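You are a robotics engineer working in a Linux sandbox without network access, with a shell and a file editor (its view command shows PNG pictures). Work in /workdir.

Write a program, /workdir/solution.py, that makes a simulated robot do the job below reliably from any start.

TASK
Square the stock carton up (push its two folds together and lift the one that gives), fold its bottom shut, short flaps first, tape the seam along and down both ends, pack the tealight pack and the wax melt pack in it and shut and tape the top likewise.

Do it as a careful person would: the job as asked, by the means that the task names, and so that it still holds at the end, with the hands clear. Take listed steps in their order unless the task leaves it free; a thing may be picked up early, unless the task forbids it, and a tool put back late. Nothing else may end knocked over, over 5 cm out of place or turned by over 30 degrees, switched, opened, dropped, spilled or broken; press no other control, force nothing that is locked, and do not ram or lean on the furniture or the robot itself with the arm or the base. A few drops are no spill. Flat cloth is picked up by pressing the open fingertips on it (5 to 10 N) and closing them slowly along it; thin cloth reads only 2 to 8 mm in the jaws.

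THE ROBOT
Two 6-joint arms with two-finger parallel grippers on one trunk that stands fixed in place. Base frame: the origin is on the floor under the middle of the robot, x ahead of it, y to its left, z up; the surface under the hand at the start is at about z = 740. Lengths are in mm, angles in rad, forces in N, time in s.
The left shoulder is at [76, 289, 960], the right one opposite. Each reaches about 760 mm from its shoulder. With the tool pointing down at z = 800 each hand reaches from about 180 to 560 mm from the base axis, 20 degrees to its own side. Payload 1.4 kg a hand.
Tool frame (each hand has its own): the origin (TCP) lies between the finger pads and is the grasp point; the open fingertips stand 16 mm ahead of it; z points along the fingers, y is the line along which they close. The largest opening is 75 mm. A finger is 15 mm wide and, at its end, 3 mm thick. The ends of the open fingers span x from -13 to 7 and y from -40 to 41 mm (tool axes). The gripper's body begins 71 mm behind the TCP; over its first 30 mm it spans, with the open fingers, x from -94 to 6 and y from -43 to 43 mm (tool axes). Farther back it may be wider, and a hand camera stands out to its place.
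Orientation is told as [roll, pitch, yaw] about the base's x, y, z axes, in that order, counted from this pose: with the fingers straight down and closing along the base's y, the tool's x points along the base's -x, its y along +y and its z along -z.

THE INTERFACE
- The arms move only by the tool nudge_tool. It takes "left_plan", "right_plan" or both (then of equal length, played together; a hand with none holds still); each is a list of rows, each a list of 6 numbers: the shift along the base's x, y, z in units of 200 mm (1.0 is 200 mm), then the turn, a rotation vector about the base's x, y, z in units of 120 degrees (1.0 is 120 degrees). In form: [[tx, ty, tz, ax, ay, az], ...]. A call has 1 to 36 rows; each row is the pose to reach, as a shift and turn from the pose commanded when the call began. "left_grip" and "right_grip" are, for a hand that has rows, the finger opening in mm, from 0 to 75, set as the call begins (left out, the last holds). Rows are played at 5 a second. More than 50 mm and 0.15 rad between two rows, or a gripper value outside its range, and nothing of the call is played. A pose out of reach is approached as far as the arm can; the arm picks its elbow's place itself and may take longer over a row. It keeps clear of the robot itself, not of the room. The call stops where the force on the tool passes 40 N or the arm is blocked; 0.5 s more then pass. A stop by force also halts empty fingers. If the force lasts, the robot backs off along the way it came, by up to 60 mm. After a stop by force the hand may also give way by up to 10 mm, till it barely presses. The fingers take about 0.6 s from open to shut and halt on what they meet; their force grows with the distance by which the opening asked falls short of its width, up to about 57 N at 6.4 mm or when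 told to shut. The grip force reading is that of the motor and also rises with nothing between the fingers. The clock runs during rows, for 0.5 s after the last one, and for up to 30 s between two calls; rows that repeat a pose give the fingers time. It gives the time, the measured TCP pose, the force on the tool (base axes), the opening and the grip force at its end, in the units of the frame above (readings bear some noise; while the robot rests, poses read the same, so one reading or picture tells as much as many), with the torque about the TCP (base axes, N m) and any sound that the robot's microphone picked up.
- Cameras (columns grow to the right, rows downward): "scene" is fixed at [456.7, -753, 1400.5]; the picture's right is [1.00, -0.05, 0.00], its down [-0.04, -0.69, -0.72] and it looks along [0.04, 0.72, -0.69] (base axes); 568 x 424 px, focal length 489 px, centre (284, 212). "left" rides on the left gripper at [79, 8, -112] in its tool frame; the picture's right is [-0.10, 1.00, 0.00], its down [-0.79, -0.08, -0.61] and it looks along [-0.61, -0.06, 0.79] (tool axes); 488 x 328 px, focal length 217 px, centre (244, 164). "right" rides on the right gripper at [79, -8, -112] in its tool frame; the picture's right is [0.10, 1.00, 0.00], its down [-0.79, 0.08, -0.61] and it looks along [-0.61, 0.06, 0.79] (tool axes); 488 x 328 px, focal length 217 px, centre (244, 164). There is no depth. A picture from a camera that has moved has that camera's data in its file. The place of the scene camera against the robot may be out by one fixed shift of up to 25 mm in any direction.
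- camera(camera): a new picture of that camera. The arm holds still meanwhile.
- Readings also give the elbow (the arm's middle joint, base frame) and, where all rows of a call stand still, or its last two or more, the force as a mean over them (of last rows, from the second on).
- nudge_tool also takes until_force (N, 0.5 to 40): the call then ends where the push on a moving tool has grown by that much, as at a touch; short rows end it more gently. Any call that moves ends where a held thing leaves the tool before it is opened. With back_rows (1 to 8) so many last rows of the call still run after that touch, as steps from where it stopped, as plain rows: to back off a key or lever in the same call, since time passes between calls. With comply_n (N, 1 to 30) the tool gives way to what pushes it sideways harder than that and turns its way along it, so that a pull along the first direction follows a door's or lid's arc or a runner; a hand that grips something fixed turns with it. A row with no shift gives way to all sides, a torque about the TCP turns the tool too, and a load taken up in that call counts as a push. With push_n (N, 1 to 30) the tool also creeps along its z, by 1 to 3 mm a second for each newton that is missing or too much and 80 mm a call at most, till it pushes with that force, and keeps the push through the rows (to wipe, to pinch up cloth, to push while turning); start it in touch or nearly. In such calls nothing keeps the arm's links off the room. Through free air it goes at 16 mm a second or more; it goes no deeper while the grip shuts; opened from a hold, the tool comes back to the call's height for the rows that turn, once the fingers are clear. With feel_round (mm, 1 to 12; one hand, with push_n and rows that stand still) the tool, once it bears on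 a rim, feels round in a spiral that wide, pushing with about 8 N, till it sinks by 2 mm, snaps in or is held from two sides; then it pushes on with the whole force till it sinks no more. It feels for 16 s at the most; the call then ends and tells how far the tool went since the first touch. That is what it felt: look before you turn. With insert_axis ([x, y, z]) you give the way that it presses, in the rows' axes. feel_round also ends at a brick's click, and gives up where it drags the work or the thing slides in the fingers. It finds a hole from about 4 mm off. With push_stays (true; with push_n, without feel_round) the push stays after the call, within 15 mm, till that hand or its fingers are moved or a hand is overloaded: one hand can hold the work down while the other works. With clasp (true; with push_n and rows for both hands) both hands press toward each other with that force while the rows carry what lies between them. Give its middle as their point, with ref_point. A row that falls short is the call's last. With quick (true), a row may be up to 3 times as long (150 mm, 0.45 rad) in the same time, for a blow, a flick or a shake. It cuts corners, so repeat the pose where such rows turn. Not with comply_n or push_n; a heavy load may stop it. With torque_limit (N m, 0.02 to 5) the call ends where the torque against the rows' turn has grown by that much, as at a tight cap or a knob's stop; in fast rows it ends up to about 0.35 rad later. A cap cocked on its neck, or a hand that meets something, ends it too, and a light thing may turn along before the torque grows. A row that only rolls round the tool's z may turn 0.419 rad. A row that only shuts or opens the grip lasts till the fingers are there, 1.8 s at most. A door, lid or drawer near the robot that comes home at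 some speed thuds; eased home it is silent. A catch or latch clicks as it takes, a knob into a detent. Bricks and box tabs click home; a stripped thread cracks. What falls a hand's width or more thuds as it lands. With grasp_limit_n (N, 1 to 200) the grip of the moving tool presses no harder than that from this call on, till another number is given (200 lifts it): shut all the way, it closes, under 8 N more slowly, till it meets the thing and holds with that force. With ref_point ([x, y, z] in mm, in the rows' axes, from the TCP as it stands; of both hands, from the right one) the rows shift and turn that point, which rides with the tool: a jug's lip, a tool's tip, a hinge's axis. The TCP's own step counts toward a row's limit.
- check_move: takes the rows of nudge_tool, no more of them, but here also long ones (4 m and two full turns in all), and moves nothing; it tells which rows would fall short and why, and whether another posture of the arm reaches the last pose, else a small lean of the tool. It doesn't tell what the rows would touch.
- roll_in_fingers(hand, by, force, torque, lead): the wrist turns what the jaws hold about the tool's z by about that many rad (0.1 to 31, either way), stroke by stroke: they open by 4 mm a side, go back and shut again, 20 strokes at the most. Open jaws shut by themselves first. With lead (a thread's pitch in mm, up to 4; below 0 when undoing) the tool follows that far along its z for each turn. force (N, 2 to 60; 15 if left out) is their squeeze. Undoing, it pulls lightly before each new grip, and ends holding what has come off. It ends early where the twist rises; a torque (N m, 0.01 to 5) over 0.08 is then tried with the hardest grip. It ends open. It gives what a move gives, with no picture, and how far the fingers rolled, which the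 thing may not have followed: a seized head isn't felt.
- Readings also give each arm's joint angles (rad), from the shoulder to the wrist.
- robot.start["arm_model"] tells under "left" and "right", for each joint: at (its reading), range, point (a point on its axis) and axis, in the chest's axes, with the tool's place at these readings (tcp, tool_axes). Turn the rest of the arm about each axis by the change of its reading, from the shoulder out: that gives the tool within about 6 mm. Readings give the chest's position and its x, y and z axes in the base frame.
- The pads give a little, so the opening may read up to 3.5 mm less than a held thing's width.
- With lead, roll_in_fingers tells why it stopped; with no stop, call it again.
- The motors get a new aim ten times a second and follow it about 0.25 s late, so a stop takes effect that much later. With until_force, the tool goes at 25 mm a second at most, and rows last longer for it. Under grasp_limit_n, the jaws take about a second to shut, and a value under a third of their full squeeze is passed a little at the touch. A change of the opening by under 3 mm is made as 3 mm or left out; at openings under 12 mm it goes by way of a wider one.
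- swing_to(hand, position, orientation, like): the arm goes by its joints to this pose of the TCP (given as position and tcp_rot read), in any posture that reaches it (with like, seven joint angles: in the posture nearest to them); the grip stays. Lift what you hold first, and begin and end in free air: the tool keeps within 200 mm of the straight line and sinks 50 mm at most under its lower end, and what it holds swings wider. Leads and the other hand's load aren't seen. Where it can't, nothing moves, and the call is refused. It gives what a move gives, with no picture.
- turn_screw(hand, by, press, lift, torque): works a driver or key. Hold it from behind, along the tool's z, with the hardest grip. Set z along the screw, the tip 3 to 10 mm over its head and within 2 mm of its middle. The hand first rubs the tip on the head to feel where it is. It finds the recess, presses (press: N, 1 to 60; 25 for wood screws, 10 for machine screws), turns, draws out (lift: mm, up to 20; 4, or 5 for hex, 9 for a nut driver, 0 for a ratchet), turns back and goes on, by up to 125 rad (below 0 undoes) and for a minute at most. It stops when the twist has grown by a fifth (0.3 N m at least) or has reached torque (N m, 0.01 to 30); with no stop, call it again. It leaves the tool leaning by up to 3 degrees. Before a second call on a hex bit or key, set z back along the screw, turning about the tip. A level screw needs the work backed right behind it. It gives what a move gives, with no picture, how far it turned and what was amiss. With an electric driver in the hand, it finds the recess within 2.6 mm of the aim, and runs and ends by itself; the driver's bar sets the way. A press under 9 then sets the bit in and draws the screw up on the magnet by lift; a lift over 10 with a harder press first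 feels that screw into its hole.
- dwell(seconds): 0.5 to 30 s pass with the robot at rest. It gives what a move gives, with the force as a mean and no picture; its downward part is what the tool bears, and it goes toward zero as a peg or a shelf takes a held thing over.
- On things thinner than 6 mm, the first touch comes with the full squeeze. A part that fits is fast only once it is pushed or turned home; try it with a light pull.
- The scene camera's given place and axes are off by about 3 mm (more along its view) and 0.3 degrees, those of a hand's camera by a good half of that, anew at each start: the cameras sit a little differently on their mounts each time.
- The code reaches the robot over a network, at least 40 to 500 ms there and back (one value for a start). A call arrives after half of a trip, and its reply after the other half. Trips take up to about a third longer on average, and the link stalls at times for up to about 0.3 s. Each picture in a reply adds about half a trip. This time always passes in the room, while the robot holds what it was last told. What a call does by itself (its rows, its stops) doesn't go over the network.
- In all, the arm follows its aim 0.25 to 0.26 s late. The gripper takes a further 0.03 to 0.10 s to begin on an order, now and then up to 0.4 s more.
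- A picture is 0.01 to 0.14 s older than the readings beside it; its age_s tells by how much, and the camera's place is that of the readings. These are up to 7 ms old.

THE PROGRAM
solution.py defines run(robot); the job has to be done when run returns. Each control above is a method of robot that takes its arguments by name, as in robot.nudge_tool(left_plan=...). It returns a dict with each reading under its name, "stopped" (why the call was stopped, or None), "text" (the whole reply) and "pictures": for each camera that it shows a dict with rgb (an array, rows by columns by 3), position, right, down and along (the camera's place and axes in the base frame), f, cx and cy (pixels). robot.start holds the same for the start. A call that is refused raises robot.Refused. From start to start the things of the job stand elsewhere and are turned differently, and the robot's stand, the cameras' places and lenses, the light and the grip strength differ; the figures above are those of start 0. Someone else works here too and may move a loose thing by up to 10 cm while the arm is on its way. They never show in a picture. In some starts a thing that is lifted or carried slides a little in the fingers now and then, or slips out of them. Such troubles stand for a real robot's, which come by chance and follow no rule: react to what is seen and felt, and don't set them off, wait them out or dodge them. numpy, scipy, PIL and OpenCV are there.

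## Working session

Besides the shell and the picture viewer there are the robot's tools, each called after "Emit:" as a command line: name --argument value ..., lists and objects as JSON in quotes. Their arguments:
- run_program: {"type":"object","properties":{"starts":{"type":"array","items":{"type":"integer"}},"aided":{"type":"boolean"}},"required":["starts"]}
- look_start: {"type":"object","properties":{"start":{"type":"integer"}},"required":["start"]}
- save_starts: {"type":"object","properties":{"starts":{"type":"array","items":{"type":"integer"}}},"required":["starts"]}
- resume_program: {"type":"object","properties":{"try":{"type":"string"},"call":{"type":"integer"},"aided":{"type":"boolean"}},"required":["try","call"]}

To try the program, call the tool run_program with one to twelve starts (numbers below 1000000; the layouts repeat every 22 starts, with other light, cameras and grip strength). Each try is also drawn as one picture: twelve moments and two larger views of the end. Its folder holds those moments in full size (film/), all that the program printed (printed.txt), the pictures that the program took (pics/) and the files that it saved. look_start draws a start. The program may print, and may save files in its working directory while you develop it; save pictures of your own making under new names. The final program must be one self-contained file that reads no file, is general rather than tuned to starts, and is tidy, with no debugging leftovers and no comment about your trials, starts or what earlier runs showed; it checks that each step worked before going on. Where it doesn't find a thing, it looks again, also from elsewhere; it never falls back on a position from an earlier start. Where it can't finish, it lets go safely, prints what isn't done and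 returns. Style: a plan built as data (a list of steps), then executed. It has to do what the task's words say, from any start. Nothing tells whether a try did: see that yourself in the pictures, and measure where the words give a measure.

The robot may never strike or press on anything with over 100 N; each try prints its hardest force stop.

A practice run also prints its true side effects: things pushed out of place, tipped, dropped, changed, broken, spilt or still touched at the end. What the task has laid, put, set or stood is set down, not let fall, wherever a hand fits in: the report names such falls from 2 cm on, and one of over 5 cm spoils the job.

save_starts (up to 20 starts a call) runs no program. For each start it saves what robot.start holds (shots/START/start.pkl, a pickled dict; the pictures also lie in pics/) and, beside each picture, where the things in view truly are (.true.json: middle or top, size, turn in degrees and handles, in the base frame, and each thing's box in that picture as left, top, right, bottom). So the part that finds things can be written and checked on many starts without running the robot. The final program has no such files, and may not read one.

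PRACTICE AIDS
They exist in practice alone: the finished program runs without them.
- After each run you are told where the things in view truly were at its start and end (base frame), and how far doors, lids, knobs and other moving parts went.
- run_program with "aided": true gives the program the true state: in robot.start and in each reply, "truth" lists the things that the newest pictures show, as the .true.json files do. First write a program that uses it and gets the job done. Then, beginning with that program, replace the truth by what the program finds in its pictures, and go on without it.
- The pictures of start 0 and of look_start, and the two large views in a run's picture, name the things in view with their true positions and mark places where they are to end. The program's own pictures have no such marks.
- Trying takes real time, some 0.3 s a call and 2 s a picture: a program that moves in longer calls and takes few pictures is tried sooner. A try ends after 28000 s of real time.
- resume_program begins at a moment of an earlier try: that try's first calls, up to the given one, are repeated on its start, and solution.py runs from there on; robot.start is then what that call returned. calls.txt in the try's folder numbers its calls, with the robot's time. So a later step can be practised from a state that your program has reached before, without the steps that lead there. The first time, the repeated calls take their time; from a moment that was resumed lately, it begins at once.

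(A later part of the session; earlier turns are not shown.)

Emit:
run_program --starts '[110,111,112,113,114,115,116,117,118,119,121,122]' --aided true

```text
start 110: the program ran to its end; ended at 894 s after 442 calls; force stops 0; side effects: none; picture: runs/074_start110/film.png
truly, at the start (base frame, mm): stock carton middle [487.0, -146.0, 742.0], turned -82.0 degrees; tealight pack middle [432.0, 136.0, 760.0], turned -108.0 degrees; stock carton inside top [443.0, -152.0, 823.0], turned -82.0 degrees; wax melt pack middle [639.0, 92.0, 758.0], turned 118.0 degrees; stock carton right bottom flap middle [428.0, -346.0, 745.0], turned to -0.0 degrees (shut 90.0, open 0.0); stock carton back bottom flap middle [420.0, -317.0, 751.0], turned to 0.0 degrees (shut 90.0, open 0.0); blue tape gun middle [502.0, -491.0, 769.0], turned 10.0 degrees; stock carton back wall middle [510.0, -304.0, 751.0], turned to 178.0 degrees (shut 90.0, open 0.0); stock carton front bottom flap middle [396.0, -159.0, 742.0], turned to 0.0 degrees (shut 90.0, open 0.0)
truly, at the end (base frame, mm): stock carton middle [555.0, -31.0, 792.0], turned -89.0 degrees; stock carton right top flap middle [474.0, -108.0, 836.0], turned to 94.4 degrees (shut 90.0, open 0.0); stock carton right wall middle [476.0, -148.0, 792.0], turned to 87.6 degrees (shut 90.0, open 0.0); stock carton back top flap middle [433.0, -40.0, 843.0], turned to 90.2 degrees (shut 90.0, open 0.0); stock carton left wall middle [471.0, 75.0, 792.0], turned to 87.6 degrees (shut 90.0, open 0.0); stock carton left top flap middle [474.0, 35.0, 839.0], turned to 90.0 degrees (shut 90.0, open 0.0); stock carton back wall middle [392.0, -41.0, 792.0], turned to 92.4 degrees (shut 90.0, open 0.0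); stock carton front top flap middle [515.0, -32.0, 843.0], turned to 90.3 degrees (shut 90.0, open 0.0); blue tape gun middle [502.0, -497.0, 769.0], turned 10.0 degrees
truly, parts that move: stock carton right bottom flap turns from 90 (shut) to 0 (open) degrees: -0 at the start, -2.4 to 160.7 on the way, 89.7 at the end; stock carton back bottom flap turns from 90 (shut) to 0 (open) degrees: 0 at the start, 0 to 90.6 on the way, 90 at the end; stock carton back wall turns from 90 (shut) to 0 (open) degrees: 178 at the start, 45 to 178 on the way, 92.4 at the end; stock carton front bottom flap turns from 90 (shut) to 0 (open) degrees: 0 at the start, -1.5 to 90.5 on the way, 90 at the end; stock carton back top flap turns from 90 (shut) to 0 (open) degrees: 0 at the start, -1.7 to 90.4 on the way, 90.2 at the end; stock carton left bottom flap turns from 90 (shut) to 0 (open) degrees: 0 at the start, -1.1 to 160.2 on the way, 89.7 at the end; stock carton left wall turns from 90 (shut) to 0 (open) degrees: 2 at the start, 2 to 135 on the way, 87.6 at the end; stock carton left top flap turns from 90 (shut) to 0 (open) degrees: 0 at the start, -18.2 to 120.3 on the way, 90 at the end

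start 111: the program ran to its end; ended at 924 s after 425 calls; force stops 0; side effects: none; picture: runs/074_start111/film.png
truly, at the start (base frame, mm): stock carton middle [461.0, -206.0, 742.0], turned -82.0 degrees; tealight pack middle [445.0, 49.0, 760.0], turned 107.0 degrees; stock carton inside top [417.0, -212.0, 823.0], turned -82.0 degrees; wax melt pack middle [568.0, 13.0, 758.0], turned 178.0 degrees; stock carton left bottom flap middle [370.0, -189.0, 748.0], turned to 0.0 degrees (shut 90.0, open 0.0); stock carton front bottom flap middle [371.0, -219.0, 742.0], turned to 0.0 degrees (shut 90.0, open 0.0); stock carton left wall middle [457.0, -176.0, 748.0], turned to 2.0 degrees (shut 90.0, open 0.0); stock carton back bottom flap middle [394.0, -377.0, 751.0], turned to 0.0 degrees (shut 90.0, open 0.0); stock carton right bottom flap middle [402.0, -407.0, 745.0], turned to -0.0 degrees (shut 90.0, open 0.0); stock carton back wall middle [484.0, -364.0, 751.0], turned to 178.0 degrees (shut 90.0, open 0.0); stock carton left top flap middle [543.0, -164.0, 748.0], turned to 0.0 degrees (shut 90.0, open 0.0); stock carton right wall middle [488.0, -394.0, 745.0], turned to 2.0 degrees (shut 90.0, open 0.0); stock carton front top flap middle [551.0, -193.0, 742.0], turned to 0.0 degrees (shut 90.0, open 0.0); stock carton back top flap middle [574.0, -351.0, 751.0], turned to 0.0 degrees (shut 90.0, open 0.0); stock carton right top flap middle [575.0, -381.0, 745.0], turned to -0.0 degrees (shut 90.0, open 0.0)
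truly, at the end (base frame, mm): stock carton middle [545.0, -36.0, 792.0], turned -90.0 degrees; stock carton right top flap middle [462.0, -111.0, 835.0], turned to 95.3 degrees (shut 90.0, open 0.0); stock carton right wall middle [464.0, -152.0, 792.0], turned to 87.6 degrees (shut 90.0, open 0.0); stock carton back top flap middle [422.0, -43.0, 843.0], turned to 90.2 degrees (shut 90.0, open 0.0); stock carton left wall middle [463.0, 72.0, 792.0], turned to 87.6 degrees (shut 90.0, open 0.0); stock carton left top flap middle [464.0, 31.0, 839.0], turned to 90.0 degrees (shut 90.0, open 0.0); stock carton back wall middle [381.0, -43.0, 792.0], turned to 92.4 degrees (shut 90.0, open 0.0); stock carton front top flap middle [504.0, -36.0, 843.0], turned to 90.3 degrees (shut 90.0, open 0.0); blue tape gun middle [503.0, -595.0, 769.0], turned 10.0 degrees
truly, parts that move: stock carton left bottom flap turns from 90 (shut) to 0 (open) degrees: 0 at the start, -0.4 to 160.6 on the way, 89.7 at the end; stock carton front bottom flap turns from 90 (shut) to 0 (open) degrees: 0 at the start, -1.5 to 90.5 on the way, 90 at the end; stock carton left wall turns from 90 (shut) to 0 (open) degrees: 2 at the start, 2 to 135 on the way, 87.6 at the end; stock carton back bottom flap turns from 90 (shut) to 0 (open) degrees: 0 at the start, 0 to 90.5 on the way, 90 at the end; stock carton right bottom flap turns from 90 (shut) to 0 (open) degrees: -0 at the start, -2.2 to 162.1 on the way, 89.7 at the end; stock carton back wall turns from 90 (shut) to 0 (open) degrees: 178 at the start, 45 to 178 on the way, 92.4 at the end; stock carton left top flap turns from 90 (shut) to 0 (open) degrees: 0 at the start, -18.2 to 118.2 on the way, 90 at the end; stock carton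 right wall turns from 90 (shut) to 0 (open) degrees: 2 at the start, 2 to 135 on the way, 87.6 at the end

start 112: the program ran to its end; ended at 919 s after 444 calls; force stops 0; side effects: none; picture: runs/074_start112/film.png
truly, at the start (base frame, mm): stock carton middle [495.0, -125.0, 742.0], turned -59.0 degrees; tealight pack middle [393.0, 104.0, 760.0], turned -40.0 degrees; stock carton inside top [457.0, -148.0, 823.0], turned -59.0 degrees; wax melt pack middle [697.0, 109.0, 758.0], turned -178.0 degrees; stock carton left bottom flap middle [405.0, -145.0, 748.0], turned to 0.0 degrees (shut 90.0, open 0.0); stock carton front bottom flap middle [417.0, -173.0, 742.0], turned to 0.0 degrees (shut 90.0, open 0.0); stock carton left wall middle [479.0, -100.0, 748.0], turned to 2.0 degrees (shut 90.0, open 0.0); stock carton back bottom flap middle [499.0, -310.0, 751.0], turned to 0.0 degrees (shut 90.0, open 0.0); stock carton right bottom flap middle [518.0, -333.0, 745.0], turned to -0.0 degrees (shut 90.0, open 0.0); stock carton back wall middle [577.0, -262.0, 751.0], turned to 178.0 degrees (shut 90.0, open 0.0); stock carton left top flap middle [554.0, -54.0, 748.0], turned to 0.0 degrees (shut 90.0, open 0.0); stock carton right wall middle [593.0, -288.0, 745.0], turned to 2.0 degrees (shut 90.0, open 0.0); stock carton front top flap middle [573.0, -78.0, 742.0], turned to 0.0 degrees (shut 90.0, open 0.0); stock carton back top flap middle [656.0, -215.0, 751.0], turned to 0.0 degrees (shut 90.0, open 0.0); stock carton right top flap middle [668.0, -243.0, 745.0], turned to -0.0 degrees (shut 90.0, open 0.0); blue tape gun middle [502.0, -541.0, 769.0], turned 10.0 degrees
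truly, at the end (base frame, mm): stock carton middle [547.0, -35.0, 792.0], turned -90.0 degrees; stock carton right top flap middle [464.0, -109.0, 836.0], turned to 94.0 degrees (shut 90.0, open 0.0); stock carton right wall middle [466.0, -150.0, 792.0], turned to 87.6 degrees (shut 90.0, open 0.0); stock carton back top flap middle [425.0, -41.0, 843.0], turned to 90.2 degrees (shut 90.0, open 0.0); stock carton left wall middle [466.0, 74.0, 792.0], turned to 87.6 degrees (shut 90.0, open 0.0); stock carton left top flap middle [467.0, 33.0, 839.0], turned to 90.0 degrees (shut 90.0, open 0.0); stock carton back wall middle [384.0, -41.0, 792.0], turned to 92.4 degrees (shut 90.0, open 0.0); stock carton front top flap middle [507.0, -35.0, 843.0], turned to 90.3 degrees (shut 90.0, open 0.0); blue tape gun middle [501.0, -543.0, 769.0], turned 9.0 degrees
truly, parts that move: stock carton left bottom flap turns from 90 (shut) to 0 (open) degrees: 0 at the start, -0.3 to 161.4 on the way, 89.7 at the end; stock carton front bottom flap turns from 90 (shut) to 0 (open) degrees: 0 at the start, -1.5 to 90.5 on the way, 90 at the end; stock carton left wall turns from 90 (shut) to 0 (open) degrees: 2 at the start, 2 to 135 on the way, 87.6 at the end; stock carton back bottom flap turns from 90 (shut) to 0 (open) degrees: 0 at the start, 0 to 90.6 on the way, 90 at the end; stock carton right bottom flap turns from 90 (shut) to 0 (open) degrees: -0 at the start, -1.7 to 162 on the way, 89.7 at the end; stock carton back wall turns from 90 (shut) to 0 (open) degrees: 178 at the start, 45 to 178 on the way, 92.4 at the end; stock carton left top flap turns from 90 (shut) to 0 (open) degrees: 0 at the start, -17.5 to 119.5 on the way, 90 at the end; stock carton right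 wall turns from 90 (shut) to 0 (open) degrees: 2 at the start, 2 to 135 on the way, 87.6 at the end

start 113: the program ran to its end; ended at 822 s after 424 calls; force stops 0; side effects: none; picture: runs/074_start113/film.png
truly, at the start (base frame, mm): stock carton middle [406.0, -32.0, 742.0], turned -77.0 degrees; tealight pack middle [532.0, 343.0, 760.0], turned 118.0 degrees; stock carton inside top [362.0, -42.0, 823.0], turned -77.0 degrees; wax melt pack middle [650.0, 89.0, 758.0], turned -68.0 degrees; blue tape gun middle [502.0, -441.0, 769.0], turned 10.0 degrees; stock carton back bottom flap middle [353.0, -208.0, 751.0], turned to 0.0 degrees (shut 90.0, open 0.0); stock carton back wall middle [442.0, -187.0, 751.0], turned to 178.0 degrees (shut 90.0, open 0.0); stock carton back top flap middle [531.0, -167.0, 751.0], turned to 0.0 degrees (shut 90.0, open 0.0)
truly, at the end (base frame, mm): stock carton middle [567.0, -33.0, 792.0], turned -90.0 degrees; stock carton right top flap middle [483.0, -108.0, 836.0], turned to 94.3 degrees (shut 90.0, open 0.0); stock carton right wall middle [485.0, -148.0, 792.0], turned to 87.6 degrees (shut 90.0, open 0.0); stock carton back top flap middle [444.0, -39.0, 843.0], turned to 90.2 degrees (shut 90.0, open 0.0); blue tape gun middle [504.0, -444.0, 769.0], turned 10.0 degrees; stock carton left wall middle [485.0, 76.0, 792.0], turned to 87.6 degrees (shut 90.0, open 0.0); stock carton left top flap middle [486.0, 35.0, 839.0], turned to 90.0 degrees (shut 90.0, open 0.0); stock carton back wall middle [403.0, -39.0, 792.0], turned to 92.4 degrees (shut 90.0, open 0.0); stock carton front top flap middle [526.0, -33.0, 843.0], turned to 90.3 degrees (shut 90.0, open 0.0)
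truly, parts that move: stock carton back bottom flap turns from 90 (shut) to 0 (open) degrees: 0 at the start, 0 to 90.5 on the way, 90 at the end; stock carton back wall turns from 90 (shut) to 0 (open) degrees: 178 at the start, 45 to 178 on the way, 92.4 at the end; stock carton back top flap turns from 90 (shut) to 0 (open) degrees: 0 at the start, -1.4 to 90.4 on the way, 90.2 at the end; stock carton left wall turns from 90 (shut) to 0 (open) degrees: 2 at the start, 2 to 135 on the way, 87.6 at the end; stock carton left top flap turns from 90 (shut) to 0 (open) degrees: 0 at the start, -18 to 115.7 on the way, 90 at the end; stock carton left bottom flap turns from 90 (shut) to 0 (open) degrees: 0 at the start, -0.5 to 160.7 on the way, 89.7 at the end; stock carton front top flap turns from 90 (shut) to 0 (open) degrees: 0 at the start, -0.5 to 90.3 on the way, 90.3 at the end; stock carton front bottom flap turns from 90 (shut) to 0 (open) degrees: 0 at the start, -1.5 to 90.5 on the way, 90 at the end

start 114: the program ran to its end; ended at 854 s after 444 calls; force stops 0; side effects: none; picture: runs/074_start114/film.png
truly, at the start (base frame, mm): stock carton middle [501.0, -134.0, 742.0], turned -87.0 degrees; tealight pack middle [589.0, 176.0, 760.0], turned -163.0 degrees; stock carton inside top [457.0, -137.0, 823.0], turned -87.0 degrees; wax melt pack middle [741.0, 151.0, 758.0], turned 85.0 degrees; stock carton right bottom flap middle [425.0, -329.0, 745.0], turned to -0.0 degrees (shut 90.0, open 0.0); stock carton back bottom flap middle [419.0, -299.0, 751.0], turned to 0.0 degrees (shut 90.0, open 0.0); stock carton back wall middle [510.0, -294.0, 751.0], turned to 178.0 degrees (shut 90.0, open 0.0); blue tape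 gun middle [602.0, -491.0, 769.0], turned 10.0 degrees; stock carton front bottom flap middle [410.0, -140.0, 742.0], turned to 0.0 degrees (shut 90.0, open 0.0)
truly, at the end (base frame, mm): stock carton middle [551.0, -32.0, 792.0], turned -89.0 degrees; stock carton right top flap middle [469.0, -107.0, 835.0], turned to 95.3 degrees (shut 90.0, open 0.0); stock carton right wall middle [471.0, -148.0, 792.0], turned to 87.6 degrees (shut 90.0, open 0.0); stock carton back top flap middle [429.0, -39.0, 843.0], turned to 90.2 degrees (shut 90.0, open 0.0); stock carton back wall middle [388.0, -40.0, 792.0], turned to 92.4 degrees (shut 90.0, open 0.0); stock carton left wall middle [469.0, 76.0, 792.0], turned to 87.6 degrees (shut 90.0, open 0.0); stock carton left top flap middle [471.0, 36.0, 839.0], turned to 90.0 degrees (shut 90.0, open 0.0); stock carton front top flap middle [511.0, -32.0, 843.0], turned to 90.3 degrees (shut 90.0, open 0.0); blue tape gun middle [602.0, -494.0, 769.0], turned 9.0 degrees
truly, parts that move: stock carton right bottom flap turns from 90 (shut) to 0 (open) degrees: -0 at the start, -1.8 to 161.4 on the way, 89.7 at the end; stock carton back bottom flap turns from 90 (shut) to 0 (open) degrees: 0 at the start, 0 to 90.5 on the way, 90 at the end; stock carton back wall turns from 90 (shut) to 0 (open) degrees: 178 at the start, 45 to 178 on the way, 92.4 at the end; stock carton front bottom flap turns from 90 (shut) to 0 (open) degrees: 0 at the start, -1.5 to 90.5 on the way, 90 at the end; stock carton back top flap turns from 90 (shut) to 0 (open) degrees: 0 at the start, -2.4 to 90.3 on the way, 90.2 at the end; stock carton left bottom flap turns from 90 (shut) to 0 (open) degrees: 0 at the start, -1 to 158 on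 the way, 89.7 at the end; stock carton left wall turns from 90 (shut) to 0 (open) degrees: 2 at the start, 2 to 135 on the way, 87.6 at the end; stock carton left top flap turns from 90 (shut) to 0 (open) degrees: 0 at the start, -18 to 117.7 on the way, 90 at the end

start 115: the program ran to its end; ended at 839 s after 431 calls; force stops 0; side effects: none; picture: runs/074_start115/film.png
truly, at the start (base frame, mm): tealight pack middle [493.0, 261.0, 760.0], turned 87.0 degrees; stock carton inside top [481.0, -156.0, 823.0], turned -87.0 degrees; wax melt pack middle [638.0, 84.0, 758.0], turned -38.0 degrees; stock carton left bottom flap middle [437.0, -128.0, 748.0], turned to 0.0 degrees (shut 90.0, open 0.0); stock carton front bottom flap middle [435.0, -158.0, 742.0], turned to 0.0 degrees (shut 90.0, open 0.0); stock carton back bottom flap middle [442.0, -318.0, 751.0], turned to 0.0 degrees (shut 90.0, open 0.0); stock carton left wall middle [525.0, -124.0, 748.0], turned to 2.0 degrees (shut 90.0, open 0.0); blue tape gun middle [552.0, -541.0, 769.0], turned 10.0 degrees; stock carton back wall middle [534.0, -313.0, 751.0], turned to 178.0 degrees (shut 90.0, open 0.0); stock carton left top flap middle [612.0, -119.0, 748.0], turned to 0.0 degrees (shut 90.0, open 0.0); stock carton front top flap middle [617.0, -149.0, 742.0], turned to 0.0 degrees (shut 90.0, open 0.0)
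truly, at the end (base frame, mm): stock carton middle [563.0, -28.0, 792.0], turned -89.0 degrees; stock carton right top flap middle [482.0, -105.0, 837.0], turned to 93.4 degrees (shut 90.0, open 0.0); stock carton right wall middle [484.0, -145.0, 792.0], turned to 87.6 degrees (shut 90.0, open 0.0); stock carton back top flap middle [441.0, -38.0, 843.0], turned to 90.2 degrees (shut 90.0, open 0.0); stock carton left wall middle [479.0, 78.0, 792.0], turned to 87.6 degrees (shut 90.0, open 0.0); stock carton left top flap middle [482.0, 38.0, 839.0], turned to 90.0 degrees (shut 90.0, open 0.0); stock carton back wall middle [400.0, -39.0, 792.0], turned to 92.4 degrees (shut 90.0, open 0.0); stock carton front top flap middle [523.0, -29.0, 843.0], turned to 90.3 degrees (shut 90.0, open 0.0); blue tape gun middle [540.0, -540.0, 769.0], turned 10.0 degrees
truly, parts that move: stock carton left bottom flap turns from 90 (shut) to 0 (open) degrees: 0 at the start, -2.8 to 158.8 on the way, 89.7 at the end; stock carton front bottom flap turns from 90 (shut) to 0 (open) degrees: 0 at the start, -1.5 to 90.5 on the way, 90 at the end; stock carton back bottom flap turns from 90 (shut) to 0 (open) degrees: 0 at the start, 0 to 90.6 on the way, 90 at the end; stock carton left wall turns from 90 (shut) to 0 (open) degrees: 2 at the start, 2 to 135 on the way, 87.6 at the end; stock carton back wall turns from 90 (shut) to 0 (open) degrees: 178 at the start, 45 to 178 on the way, 92.4 at the end; stock carton left top flap turns from 90 (shut) to 0 (open) degrees: 0 at the start, -17.9 to 117.8 on the way, 90 at the end; stock carton front top flap turns from 90 (shut) to 0 (open) degrees: 0 at the start, -0.6 to 90.3 on the way, 90.3 at the end; stock carton back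 top flap turns from 90 (shut) to 0 (open) degrees: 0 at the start, -1.2 to 90.3 on the way, 90.2 at the end

start 116: the program ran to its end; ended at 819 s after 427 calls; force stops 0; side effects: none; picture: runs/074_start116/film.png
truly, at the start (base frame, mm): stock carton middle [516.0, -173.0, 742.0], turned -99.0 degrees; tealight pack middle [497.0, 168.0, 760.0], turned -83.0 degrees; stock carton inside top [472.0, -166.0, 823.0], turned -99.0 degrees; wax melt pack middle [463.0, 28.0, 758.0], turned -127.0 degrees; stock carton front bottom flap middle [426.0, -158.0, 742.0], turned to 0.0 degrees (shut 90.0, open 0.0); stock carton left bottom flap middle [435.0, -129.0, 748.0], turned to 0.0 degrees (shut 90.0, open 0.0); stock carton back bottom flap middle [400.0, -316.0, 751.0], turned to 0.0 degrees (shut 90.0, open 0.0); stock carton right bottom flap middle [399.0, -347.0, 745.0], turned to -0.0 degrees (shut 90.0, open 0.0); stock carton left wall middle [521.0, -143.0, 748.0], turned to 2.0 degrees (shut 90.0, open 0.0); stock carton back wall middle [490.0, -331.0, 751.0], turned to 178.0 degrees (shut 90.0, open 0.0); stock carton right wall middle [486.0, -361.0, 745.0], turned to 2.0 degrees (shut 90.0, open 0.0); stock carton left top flap middle [608.0, -158.0, 748.0], turned to 0.0 degrees (shut 90.0, open 0.0); stock carton front top flap middle [607.0, -188.0, 742.0], turned to 0.0 degrees (shut 90.0, open 0.0); stock carton back top flap middle [581.0, -346.0, 751.0], turned to 0.0 degrees (shut 90.0, open 0.0); stock carton right top flap middle [572.0, -375.0, 745.0], turned to -0.0 degrees (shut 90.0, open 0.0)
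truly, at the end (base frame, mm): stock carton middle [553.0, -32.0, 792.0], turned -89.0 degrees; stock carton right top flap middle [471.0, -108.0, 836.0], turned to 94.0 degrees (shut 90.0, open 0.0); stock carton right wall middle [474.0, -148.0, 792.0], turned to 87.6 degrees (shut 90.0, open 0.0); stock carton back top flap middle [430.0, -41.0, 843.0], turned to 90.2 degrees (shut 90.0, open 0.0); stock carton left wall middle [469.0, 75.0, 792.0], turned to 87.6 degrees (shut 90.0, open 0.0); stock carton left top flap middle [471.0, 35.0, 839.0], turned to 90.0 degrees (shut 90.0, open 0.0); stock carton back wall middle [390.0, -42.0, 792.0], turned to 92.4 degrees (shut 90.0, open 0.0); stock carton front top flap middle [512.0, -32.0, 843.0], turned to 90.3 degrees (shut 90.0, open 0.0); blue tape gun middle [555.0, -595.0, 769.0], turned 9.0 degrees
truly, parts that move: stock carton front bottom flap turns from 90 (shut) to 0 (open) degrees: 0 at the start, -1.5 to 90.5 on the way, 90 at the end; stock carton left bottom flap turns from 90 (shut) to 0 (open) degrees: 0 at the start, -2.1 to 158.8 on the way, 89.7 at the end; stock carton back bottom flap turns from 90 (shut) to 0 (open) degrees: 0 at the start, 0 to 90.6 on the way, 90 at the end; stock carton right bottom flap turns from 90 (shut) to 0 (open) degrees: -0 at the start, -2 to 161.5 on the way, 89.7 at the end; stock carton left wall turns from 90 (shut) to 0 (open) degrees: 2 at the start, 2 to 135 on the way, 87.6 at the end; stock carton back wall turns from 90 (shut) to 0 (open) degrees: 178 at the start, 45 to 178 on the way, 92.4 at the end; stock carton right wall turns from 90 (shut) to 0 (open) degrees: 2 at the start, 2 to 135 on the way, 87.6 at the end; stock carton left top flap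 turns from 90 (shut) to 0 (open) degrees: 0 at the start, -18.5 to 113.3 on the way, 90 at the end

start 117: the program ran to its end; ended at 801 s after 424 calls; force stops 0; side effects: none; picture: runs/074_start117/film.png
truly, at the start (base frame, mm): tealight pack middle [391.0, 160.0, 760.0], turned 0.0 degrees; stock carton inside top [477.0, -104.0, 823.0], turned -101.0 degrees; wax melt pack middle [543.0, 82.0, 758.0], turned -11.0 degrees; stock carton back bottom flap middle [400.0, -252.0, 751.0], turned to 0.0 degrees (shut 90.0, open 0.0); stock carton right bottom flap middle [399.0, -283.0, 745.0], turned to -0.0 degrees (shut 90.0, open 0.0); stock carton front bottom flap middle [431.0, -95.0, 742.0], turned to 0.0 degrees (shut 90.0, open 0.0); stock carton back wall middle [490.0, -270.0, 751.0], turned to 178.0 degrees (shut 90.0, open 0.0); stock carton left bottom flap middle [440.0, -66.0, 748.0], turned to 0.0 degrees (shut 90.0, open 0.0); stock carton right wall middle [484.0, -299.0, 745.0], turned to 2.0 degrees (shut 90.0, open 0.0); stock carton left wall middle [526.0, -83.0, 748.0], turned to 2.0 degrees (shut 90.0, open 0.0); stock carton back top flap middle [580.0, -287.0, 751.0], turned to 0.0 degrees (shut 90.0, open 0.0); stock carton right top flap middle [570.0, -316.0, 745.0], turned to -0.0 degrees (shut 90.0, open 0.0); stock carton front top flap middle [610.0, -130.0, 742.0], turned to 0.0 degrees (shut 90.0, open 0.0); stock carton left top flap middle [612.0, -99.0, 748.0], turned to 0.0 degrees (shut 90.0, open 0.0); blue tape gun middle [502.0, -541.0, 769.0], turned 10.0 degrees
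truly, at the end (base frame, mm): stock carton middle [549.0, -22.0, 792.0], turned -83.0 degrees; stock carton right top flap middle [475.0, -105.0, 836.0], turned to 94.1 degrees (shut 90.0, open 0.0); stock carton right wall middle [481.0, -146.0, 792.0], turned to 87.6 degrees (shut 90.0, open 0.0); stock carton back top flap middle [428.0, -42.0, 843.0], turned to 90.2 degrees (shut 90.0, open 0.0); stock carton back wall middle [387.0, -47.0, 792.0], turned to 92.4 degrees (shut 90.0, open 0.0); stock carton left wall middle [455.0, 77.0, 792.0], turned to 87.6 degrees (shut 90.0, open 0.0); stock carton left top flap middle [461.0, 36.0, 839.0], turned to 90.0 degrees (shut 90.0, open 0.0); stock carton front top flap middle [508.0, -26.0, 843.0], turned to 90.3 degrees (shut 90.0, open 0.0); blue tape gun middle [504.0, -544.0, 769.0], turned 10.0 degrees
truly, parts that move: stock carton back bottom flap turns from 90 (shut) to 0 (open) degrees: 0 at the start, -0.9 to 90.8 on the way, 90 at the end; stock carton right bottom flap turns from 90 (shut) to 0 (open) degrees: -0 at the start, -2.6 to 161.4 on the way, 89.7 at the end; stock carton front bottom flap turns from 90 (shut) to 0 (open) degrees: 0 at the start, -1.5 to 90.5 on the way, 90 at the end; stock carton back wall turns from 90 (shut) to 0 (open) degrees: 178 at the start, 45 to 178 on the way, 92.4 at the end; stock carton left bottom flap turns from 90 (shut) to 0 (open) degrees: 0 at the start, -6.3 to 159.8 on the way, 89.7 at the end; stock carton right wall turns from 90 (shut) to 0 (open) degrees: 2 at the start, 2 to 135 on the way, 87.6 at the end; stock carton left wall turns from 90 (shut) to 0 (open) degrees: 2 at the start, 2 to 135 on the way, 87.6 at the end; stock carton back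 top flap turns from 90 (shut) to 0 (open) degrees: 0 at the start, -1.5 to 90.3 on the way, 90.2 at the end

start 118: the program ran to its end; ended at 874 s after 422 calls; force stops 0; side effects: none; picture: runs/074_start118/film.png
truly, at the start (base frame, mm): stock carton middle [404.0, -184.0, 742.0], turned -83.0 degrees; tealight pack middle [505.0, 80.0, 760.0], turned -163.0 degrees; stock carton inside top [360.0, -189.0, 823.0], turned -83.0 degrees; wax melt pack middle [364.0, 87.0, 758.0], turned 104.0 degrees; stock carton left bottom flap middle [314.0, -165.0, 748.0], turned to 0.0 degrees (shut 90.0, open 0.0); stock carton front bottom flap middle [314.0, -195.0, 742.0], turned to 0.0 degrees (shut 90.0, open 0.0); stock carton left wall middle [400.0, -154.0, 748.0], turned to 2.0 degrees (shut 90.0, open 0.0); stock carton back bottom flap middle [334.0, -354.0, 751.0], turned to 0.0 degrees (shut 90.0, open 0.0); stock carton back wall middle [425.0, -342.0, 751.0], turned to 178.0 degrees (shut 90.0, open 0.0); stock carton left top flap middle [487.0, -143.0, 748.0], turned to 0.0 degrees (shut 90.0, open 0.0); stock carton front top flap middle [495.0, -172.0, 742.0], turned to 0.0 degrees (shut 90.0, open 0.0); stock carton back top flap middle [515.0, -331.0, 751.0], turned to 0.0 degrees (shut 90.0, open 0.0); blue tape gun middle [452.0, -541.0, 769.0], turned 10.0 degrees; carton leaflet middle [753.0, -149.0, 873.0], turned -90.0 degrees
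truly, at the end (base frame, mm): stock carton middle [559.0, -28.0, 792.0], turned -90.0 degrees; stock carton right top flap middle [476.0, -103.0, 836.0], turned to 94.7 degrees (shut 90.0, open 0.0); stock carton right wall middle [478.0, -144.0, 792.0], turned to 87.6 degrees (shut 90.0, open 0.0); stock carton back top flap middle [436.0, -35.0, 843.0], turned to 90.2 degrees (shut 90.0, open 0.0); stock carton left wall middle [476.0, 80.0, 792.0], turned to 87.6 degrees (shut 90.0, open 0.0); stock carton left top flap middle [478.0, 39.0, 839.0], turned to 90.0 degrees (shut 90.0, open 0.0); stock carton back wall middle [395.0, -36.0, 792.0], turned to 92.4 degrees (shut 90.0, open 0.0); stock carton front top flap middle [518.0, -28.0, 843.0], turned to 90.3 degrees (shut 90.0, open 0.0); blue tape gun middle [454.0, -543.0, 769.0], turned 9.0 degrees
truly, parts that move: stock carton left bottom flap turns from 90 (shut) to 0 (open) degrees: 0 at the start, -2.3 to 159.8 on the way, 89.7 at the end; stock carton front bottom flap turns from 90 (shut) to 0 (open) degrees: 0 at the start, -1.5 to 90.5 on the way, 90 at the end; stock carton left wall turns from 90 (shut) to 0 (open) degrees: 2 at the start, 2 to 135 on the way, 87.6 at the end; stock carton back bottom flap turns from 90 (shut) to 0 (open) degrees: 0 at the start, 0 to 90.7 on the way, 90 at the end; stock carton back wall turns from 90 (shut) to 0 (open) degrees: 178 at the start, 45 to 178 on the way, 92.4 at the end; stock carton left top flap turns from 90 (shut) to 0 (open) degrees: 0 at the start, -17.9 to 114 on the way, 90 at the end; stock carton front top flap turns from 90 (shut) to 0 (open) degrees: 0 at the start, -1.3 to 90.3 on the way, 90.3 at the end; stock carton back top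 flap turns from 90 (shut) to 0 (open) degrees: 0 at the start, -1.4 to 90.3 on the way, 90.2 at the end

start 119: the program ran to its end; ended at 1013 s after 437 calls; force stops 0; side effects: none; picture: runs/074_start119/film.png
truly, at the start (base frame, mm): stock carton middle [473.0, -70.0, 742.0], turned -90.0 degrees; tealight pack middle [422.0, 255.0, 760.0], turned 95.0 degrees; stock carton inside top [428.0, -70.0, 823.0], turned -90.0 degrees; wax melt pack middle [617.0, 223.0, 758.0], turned -167.0 degrees; blue tape gun middle [502.0, -491.0, 769.0], turned 10.0 degrees; stock carton right bottom flap middle [386.0, -260.0, 745.0], turned to -0.0 degrees (shut 90.0, open 0.0); stock carton left bottom flap middle [386.0, -40.0, 748.0], turned to 0.0 degrees (shut 90.0, open 0.0); stock carton back bottom flap middle [382.0, -230.0, 751.0], turned to 0.0 degrees (shut 90.0, open 0.0); stock carton right wall middle [473.0, -260.0, 745.0], turned to 2.0 degrees (shut 90.0, open 0.0); stock carton front bottom flap middle [382.0, -70.0, 742.0], turned to 0.0 degrees (shut 90.0, open 0.0); stock carton back wall middle [473.0, -230.0, 751.0], turned to 178.0 degrees (shut 90.0, open 0.0); stock carton left wall middle [473.0, -40.0, 748.0], turned to 2.0 degrees (shut 90.0, open 0.0); stock carton right top flap middle [560.0, -260.0, 745.0], turned to -0.0 degrees (shut 90.0, open 0.0); stock carton back top flap middle [564.0, -230.0, 751.0], turned to 0.0 degrees (shut 90.0, open 0.0); stock carton left top flap middle [560.0, -40.0, 748.0], turned to 0.0 degrees (shut 90.0, open 0.0); stock carton front top flap middle [564.0, -70.0, 742.0], turned to 0.0 degrees (shut 90.0, open 0.0)
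truly, at the end (base frame, mm): stock carton middle [554.0, -38.0, 792.0], turned -88.0 degrees; stock carton right top flap middle [473.0, -115.0, 836.0], turned to 94.4 degrees (shut 90.0, open 0.0); stock carton right wall middle [476.0, -156.0, 792.0], turned to 87.6 degrees (shut 90.0, open 0.0); stock carton back top flap middle [431.0, -49.0, 843.0], turned to 90.2 degrees (shut 90.0, open 0.0); stock carton back wall middle [391.0, -50.0, 792.0], turned to 92.4 degrees (shut 90.0, open 0.0); stock carton left wall middle [468.0, 68.0, 792.0], turned to 87.6 degrees (shut 90.0, open 0.0); stock carton left top flap middle [471.0, 27.0, 839.0], turned to 90.0 degrees (shut 90.0, open 0.0); blue tape gun middle [488.0, -489.0, 769.0], turned 10.0 degrees; stock carton front top flap middle [513.0, -39.0, 843.0], turned to 90.3 degrees (shut 90.0, open 0.0)
truly, parts that move: stock carton right bottom flap turns from 90 (shut) to 0 (open) degrees: -0 at the start, -1.4 to 160.5 on the way, 89.7 at the end; stock carton left bottom flap turns from 90 (shut) to 0 (open) degrees: 0 at the start, -2.7 to 159.8 on the way, 89.7 at the end; stock carton back bottom flap turns from 90 (shut) to 0 (open) degrees: 0 at the start, 0 to 90.5 on the way, 90 at the end; stock carton right wall turns from 90 (shut) to 0 (open) degrees: 2 at the start, 2 to 135 on the way, 87.6 at the end; stock carton front bottom flap turns from 90 (shut) to 0 (open) degrees: 0 at the start, -1.5 to 90.5 on the way, 90 at the end; stock carton back wall turns from 90 (shut) to 0 (open) degrees: 178 at the start, 45 to 178 on the way, 92.4 at the end; stock carton left wall turns from 90 (shut) to 0 (open) degrees: 2 at the start, 2 to 135 on the way, 87.6 at the end; stock carton right top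 flap turns from 90 (shut) to 0 (open) degrees: -0 at the start, -17.1 to 155.2 on the way, 94.4 at the end
Could not pack the tealight pack: something is in the fingers' way

start 121: the program ran to its end; ended at 1018 s after 495 calls; force stops 0; side effects: none; picture: runs/074_start121/film.png
truly, at the start (base frame, mm): stock carton middle [535.0, -157.0, 742.0], turned -113.0 degrees; tealight pack middle [363.0, 115.0, 760.0], turned 99.0 degrees; stock carton inside top [494.0, -140.0, 823.0], turned -113.0 degrees; wax melt pack middle [600.0, 87.0, 758.0], turned -24.0 degrees; stock carton back bottom flap middle [389.0, -269.0, 751.0], turned to 0.0 degrees (shut 90.0, open 0.0); stock carton right bottom flap middle [381.0, -299.0, 745.0], turned to -0.0 degrees (shut 90.0, open 0.0); stock carton front bottom flap middle [451.0, -122.0, 742.0], turned to 0.0 degrees (shut 90.0, open 0.0); stock carton left bottom flap middle [466.0, -96.0, 748.0], turned to 0.0 degrees (shut 90.0, open 0.0); stock carton back wall middle [473.0, -305.0, 751.0], turned to 178.0 degrees (shut 90.0, open 0.0); stock carton right wall middle [462.0, -333.0, 745.0], turned to 2.0 degrees (shut 90.0, open 0.0); stock carton left wall middle [547.0, -129.0, 748.0], turned to 2.0 degrees (shut 90.0, open 0.0); stock carton back top flap middle [558.0, -340.0, 751.0], turned to 0.0 degrees (shut 90.0, open 0.0); stock carton right top flap middle [542.0, -366.0, 745.0], turned to -0.0 degrees (shut 90.0, open 0.0); stock carton front top flap middle [619.0, -192.0, 742.0], turned to 0.0 degrees (shut 90.0, open 0.0); stock carton left top flap middle [627.0, -163.0, 748.0], turned to 0.0 degrees (shut 90.0, open 0.0)
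truly, at the end (base frame, mm): stock carton middle [554.0, -36.0, 792.0], turned -94.0 degrees; stock carton right top flap middle [465.0, -104.0, 836.0], turned to 95.1 degrees (shut 90.0, open 0.0); stock carton right wall middle [464.0, -144.0, 792.0], turned to 87.6 degrees (shut 90.0, open 0.0); stock carton back top flap middle [431.0, -33.0, 843.0], turned to 90.3 degrees (shut 90.0, open 0.0); stock carton left wall middle [481.0, 79.0, 792.0], turned to 87.6 degrees (shut 90.0, open 0.0); stock carton left top flap middle [479.0, 38.0, 839.0], turned to 90.0 degrees (shut 90.0, open 0.0); stock carton back wall middle [391.0, -30.0, 792.0], turned to 92.4 degrees (shut 90.0, open 0.0); stock carton front top flap middle [514.0, -33.0, 843.0], turned to 90.3 degrees (shut 90.0, open 0.0)
truly, parts that move: stock carton back bottom flap turns from 90 (shut) to 0 (open) degrees: 0 at the start, 0 to 90.5 on the way, 90 at the end; stock carton right bottom flap turns from 90 (shut) to 0 (open) degrees: -0 at the start, -5 to 159.3 on the way, 89.7 at the end; stock carton front bottom flap turns from 90 (shut) to 0 (open) degrees: 0 at the start, -1.5 to 90.5 on the way, 90 at the end; stock carton left bottom flap turns from 90 (shut) to 0 (open) degrees: 0 at the start, -1 to 159.9 on the way, 89.7 at the end; stock carton back wall turns from 90 (shut) to 0 (open) degrees: 178 at the start, 45 to 178 on the way, 92.4 at the end; stock carton right wall turns from 90 (shut) to 0 (open) degrees: 2 at the start, 2 to 135 on the way, 87.6 at the end; stock carton left wall turns from 90 (shut) to 0 (open) degrees: 2 at the start, 2 to 135 on the way, 87.6 at the end; stock carton back top flap turns from 90 (shut) to 0 (open) degrees: 0 at the start, -1.6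 to 90.4 on the way, 90.3 at the end
Could not tape the top: the tape doesn't cover the seam and both ends

start 122: the program ran to its end; ended at 896 s after 456 calls; force stops 0; side effects: none; picture: runs/074_start122/film.png
truly, at the start (base frame, mm): stock carton middle [501.0, 32.0, 742.0], turned -92.0 degrees; tealight pack middle [516.0, 253.0, 760.0], turned 102.0 degrees; stock carton inside top [456.0, 34.0, 823.0], turned -92.0 degrees; wax melt pack middle [708.0, 231.0, 758.0], turned -140.0 degrees; stock carton back bottom flap middle [403.0, -124.0, 751.0], turned to 0.0 degrees (shut 90.0, open 0.0); stock carton front bottom flap middle [409.0, 36.0, 742.0], turned to 0.0 degrees (shut 90.0, open 0.0); stock carton left bottom flap middle [415.0, 66.0, 748.0], turned to 0.0 degrees (shut 90.0, open 0.0); stock carton back wall middle [494.0, -128.0, 751.0], turned to 178.0 degrees (shut 90.0, open 0.0); stock carton left wall middle [502.0, 62.0, 748.0], turned to 2.0 degrees (shut 90.0, open 0.0); stock carton back top flap middle [586.0, -131.0, 751.0], turned to 0.0 degrees (shut 90.0, open 0.0); stock carton front top flap middle [592.0, 28.0, 742.0], turned to 0.0 degrees (shut 90.0, open 0.0); stock carton left top flap middle [589.0, 59.0, 748.0], turned to 0.0 degrees (shut 90.0, open 0.0)
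truly, at the end (base frame, mm): stock carton middle [560.0, -30.0, 792.0], turned -85.0 degrees; stock carton right top flap middle [484.0, -111.0, 836.0], turned to 94.1 degrees (shut 90.0, open 0.0); stock carton right wall middle [489.0, -152.0, 792.0], turned to 87.7 degrees (shut 90.0, open 0.0); stock carton back top flap middle [438.0, -47.0, 843.0], turned to 90.2 degrees (shut 90.0, open 0.0); stock carton back wall middle [398.0, -50.0, 792.0], turned to 92.3 degrees (shut 90.0, open 0.0); stock carton left wall middle [469.0, 71.0, 792.0], turned to 87.7 degrees (shut 90.0, open 0.0); stock carton left top flap middle [474.0, 31.0, 839.0], turned to 90.0 degrees (shut 90.0, open 0.0); stock carton front top flap middle [520.0, -34.0, 843.0], turned to 90.3 degrees (shut 90.0, open 0.0); blue tape gun middle [610.0, -446.0, 769.0], turned 9.0 degrees
truly, parts that move: stock carton back bottom flap turns from 90 (shut) to 0 (open) degrees: 0 at the start, 0 to 90.5 on the way, 90 at the end; stock carton front bottom flap turns from 90 (shut) to 0 (open) degrees: 0 at the start, -1.5 to 90.4 on the way, 90 at the end; stock carton left bottom flap turns from 90 (shut) to 0 (open) degrees: 0 at the start, -5.2 to 154.8 on the way, 89.7 at the end; stock carton back wall turns from 90 (shut) to 0 (open) degrees: 178 at the start, 45 to 178 on the way, 92.3 at the end; stock carton left wall turns from 90 (shut) to 0 (open) degrees: 2 at the start, 2 to 135 on the way, 87.7 at the end; stock carton back top flap turns from 90 (shut) to 0 (open) degrees: 0 at the start, -1.5 to 90.3 on the way, 90.2 at the end; stock carton front top flap turns from 90 (shut) to 0 (open) degrees: 0 at the start, -1.5 to 90.3 on the way, 90.3 at the end; stock carton left top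 flap turns from 90 (shut) to 0 (open) degrees: 0 at the start, -18.2 to 114.8 on the way, 90 at the end
```

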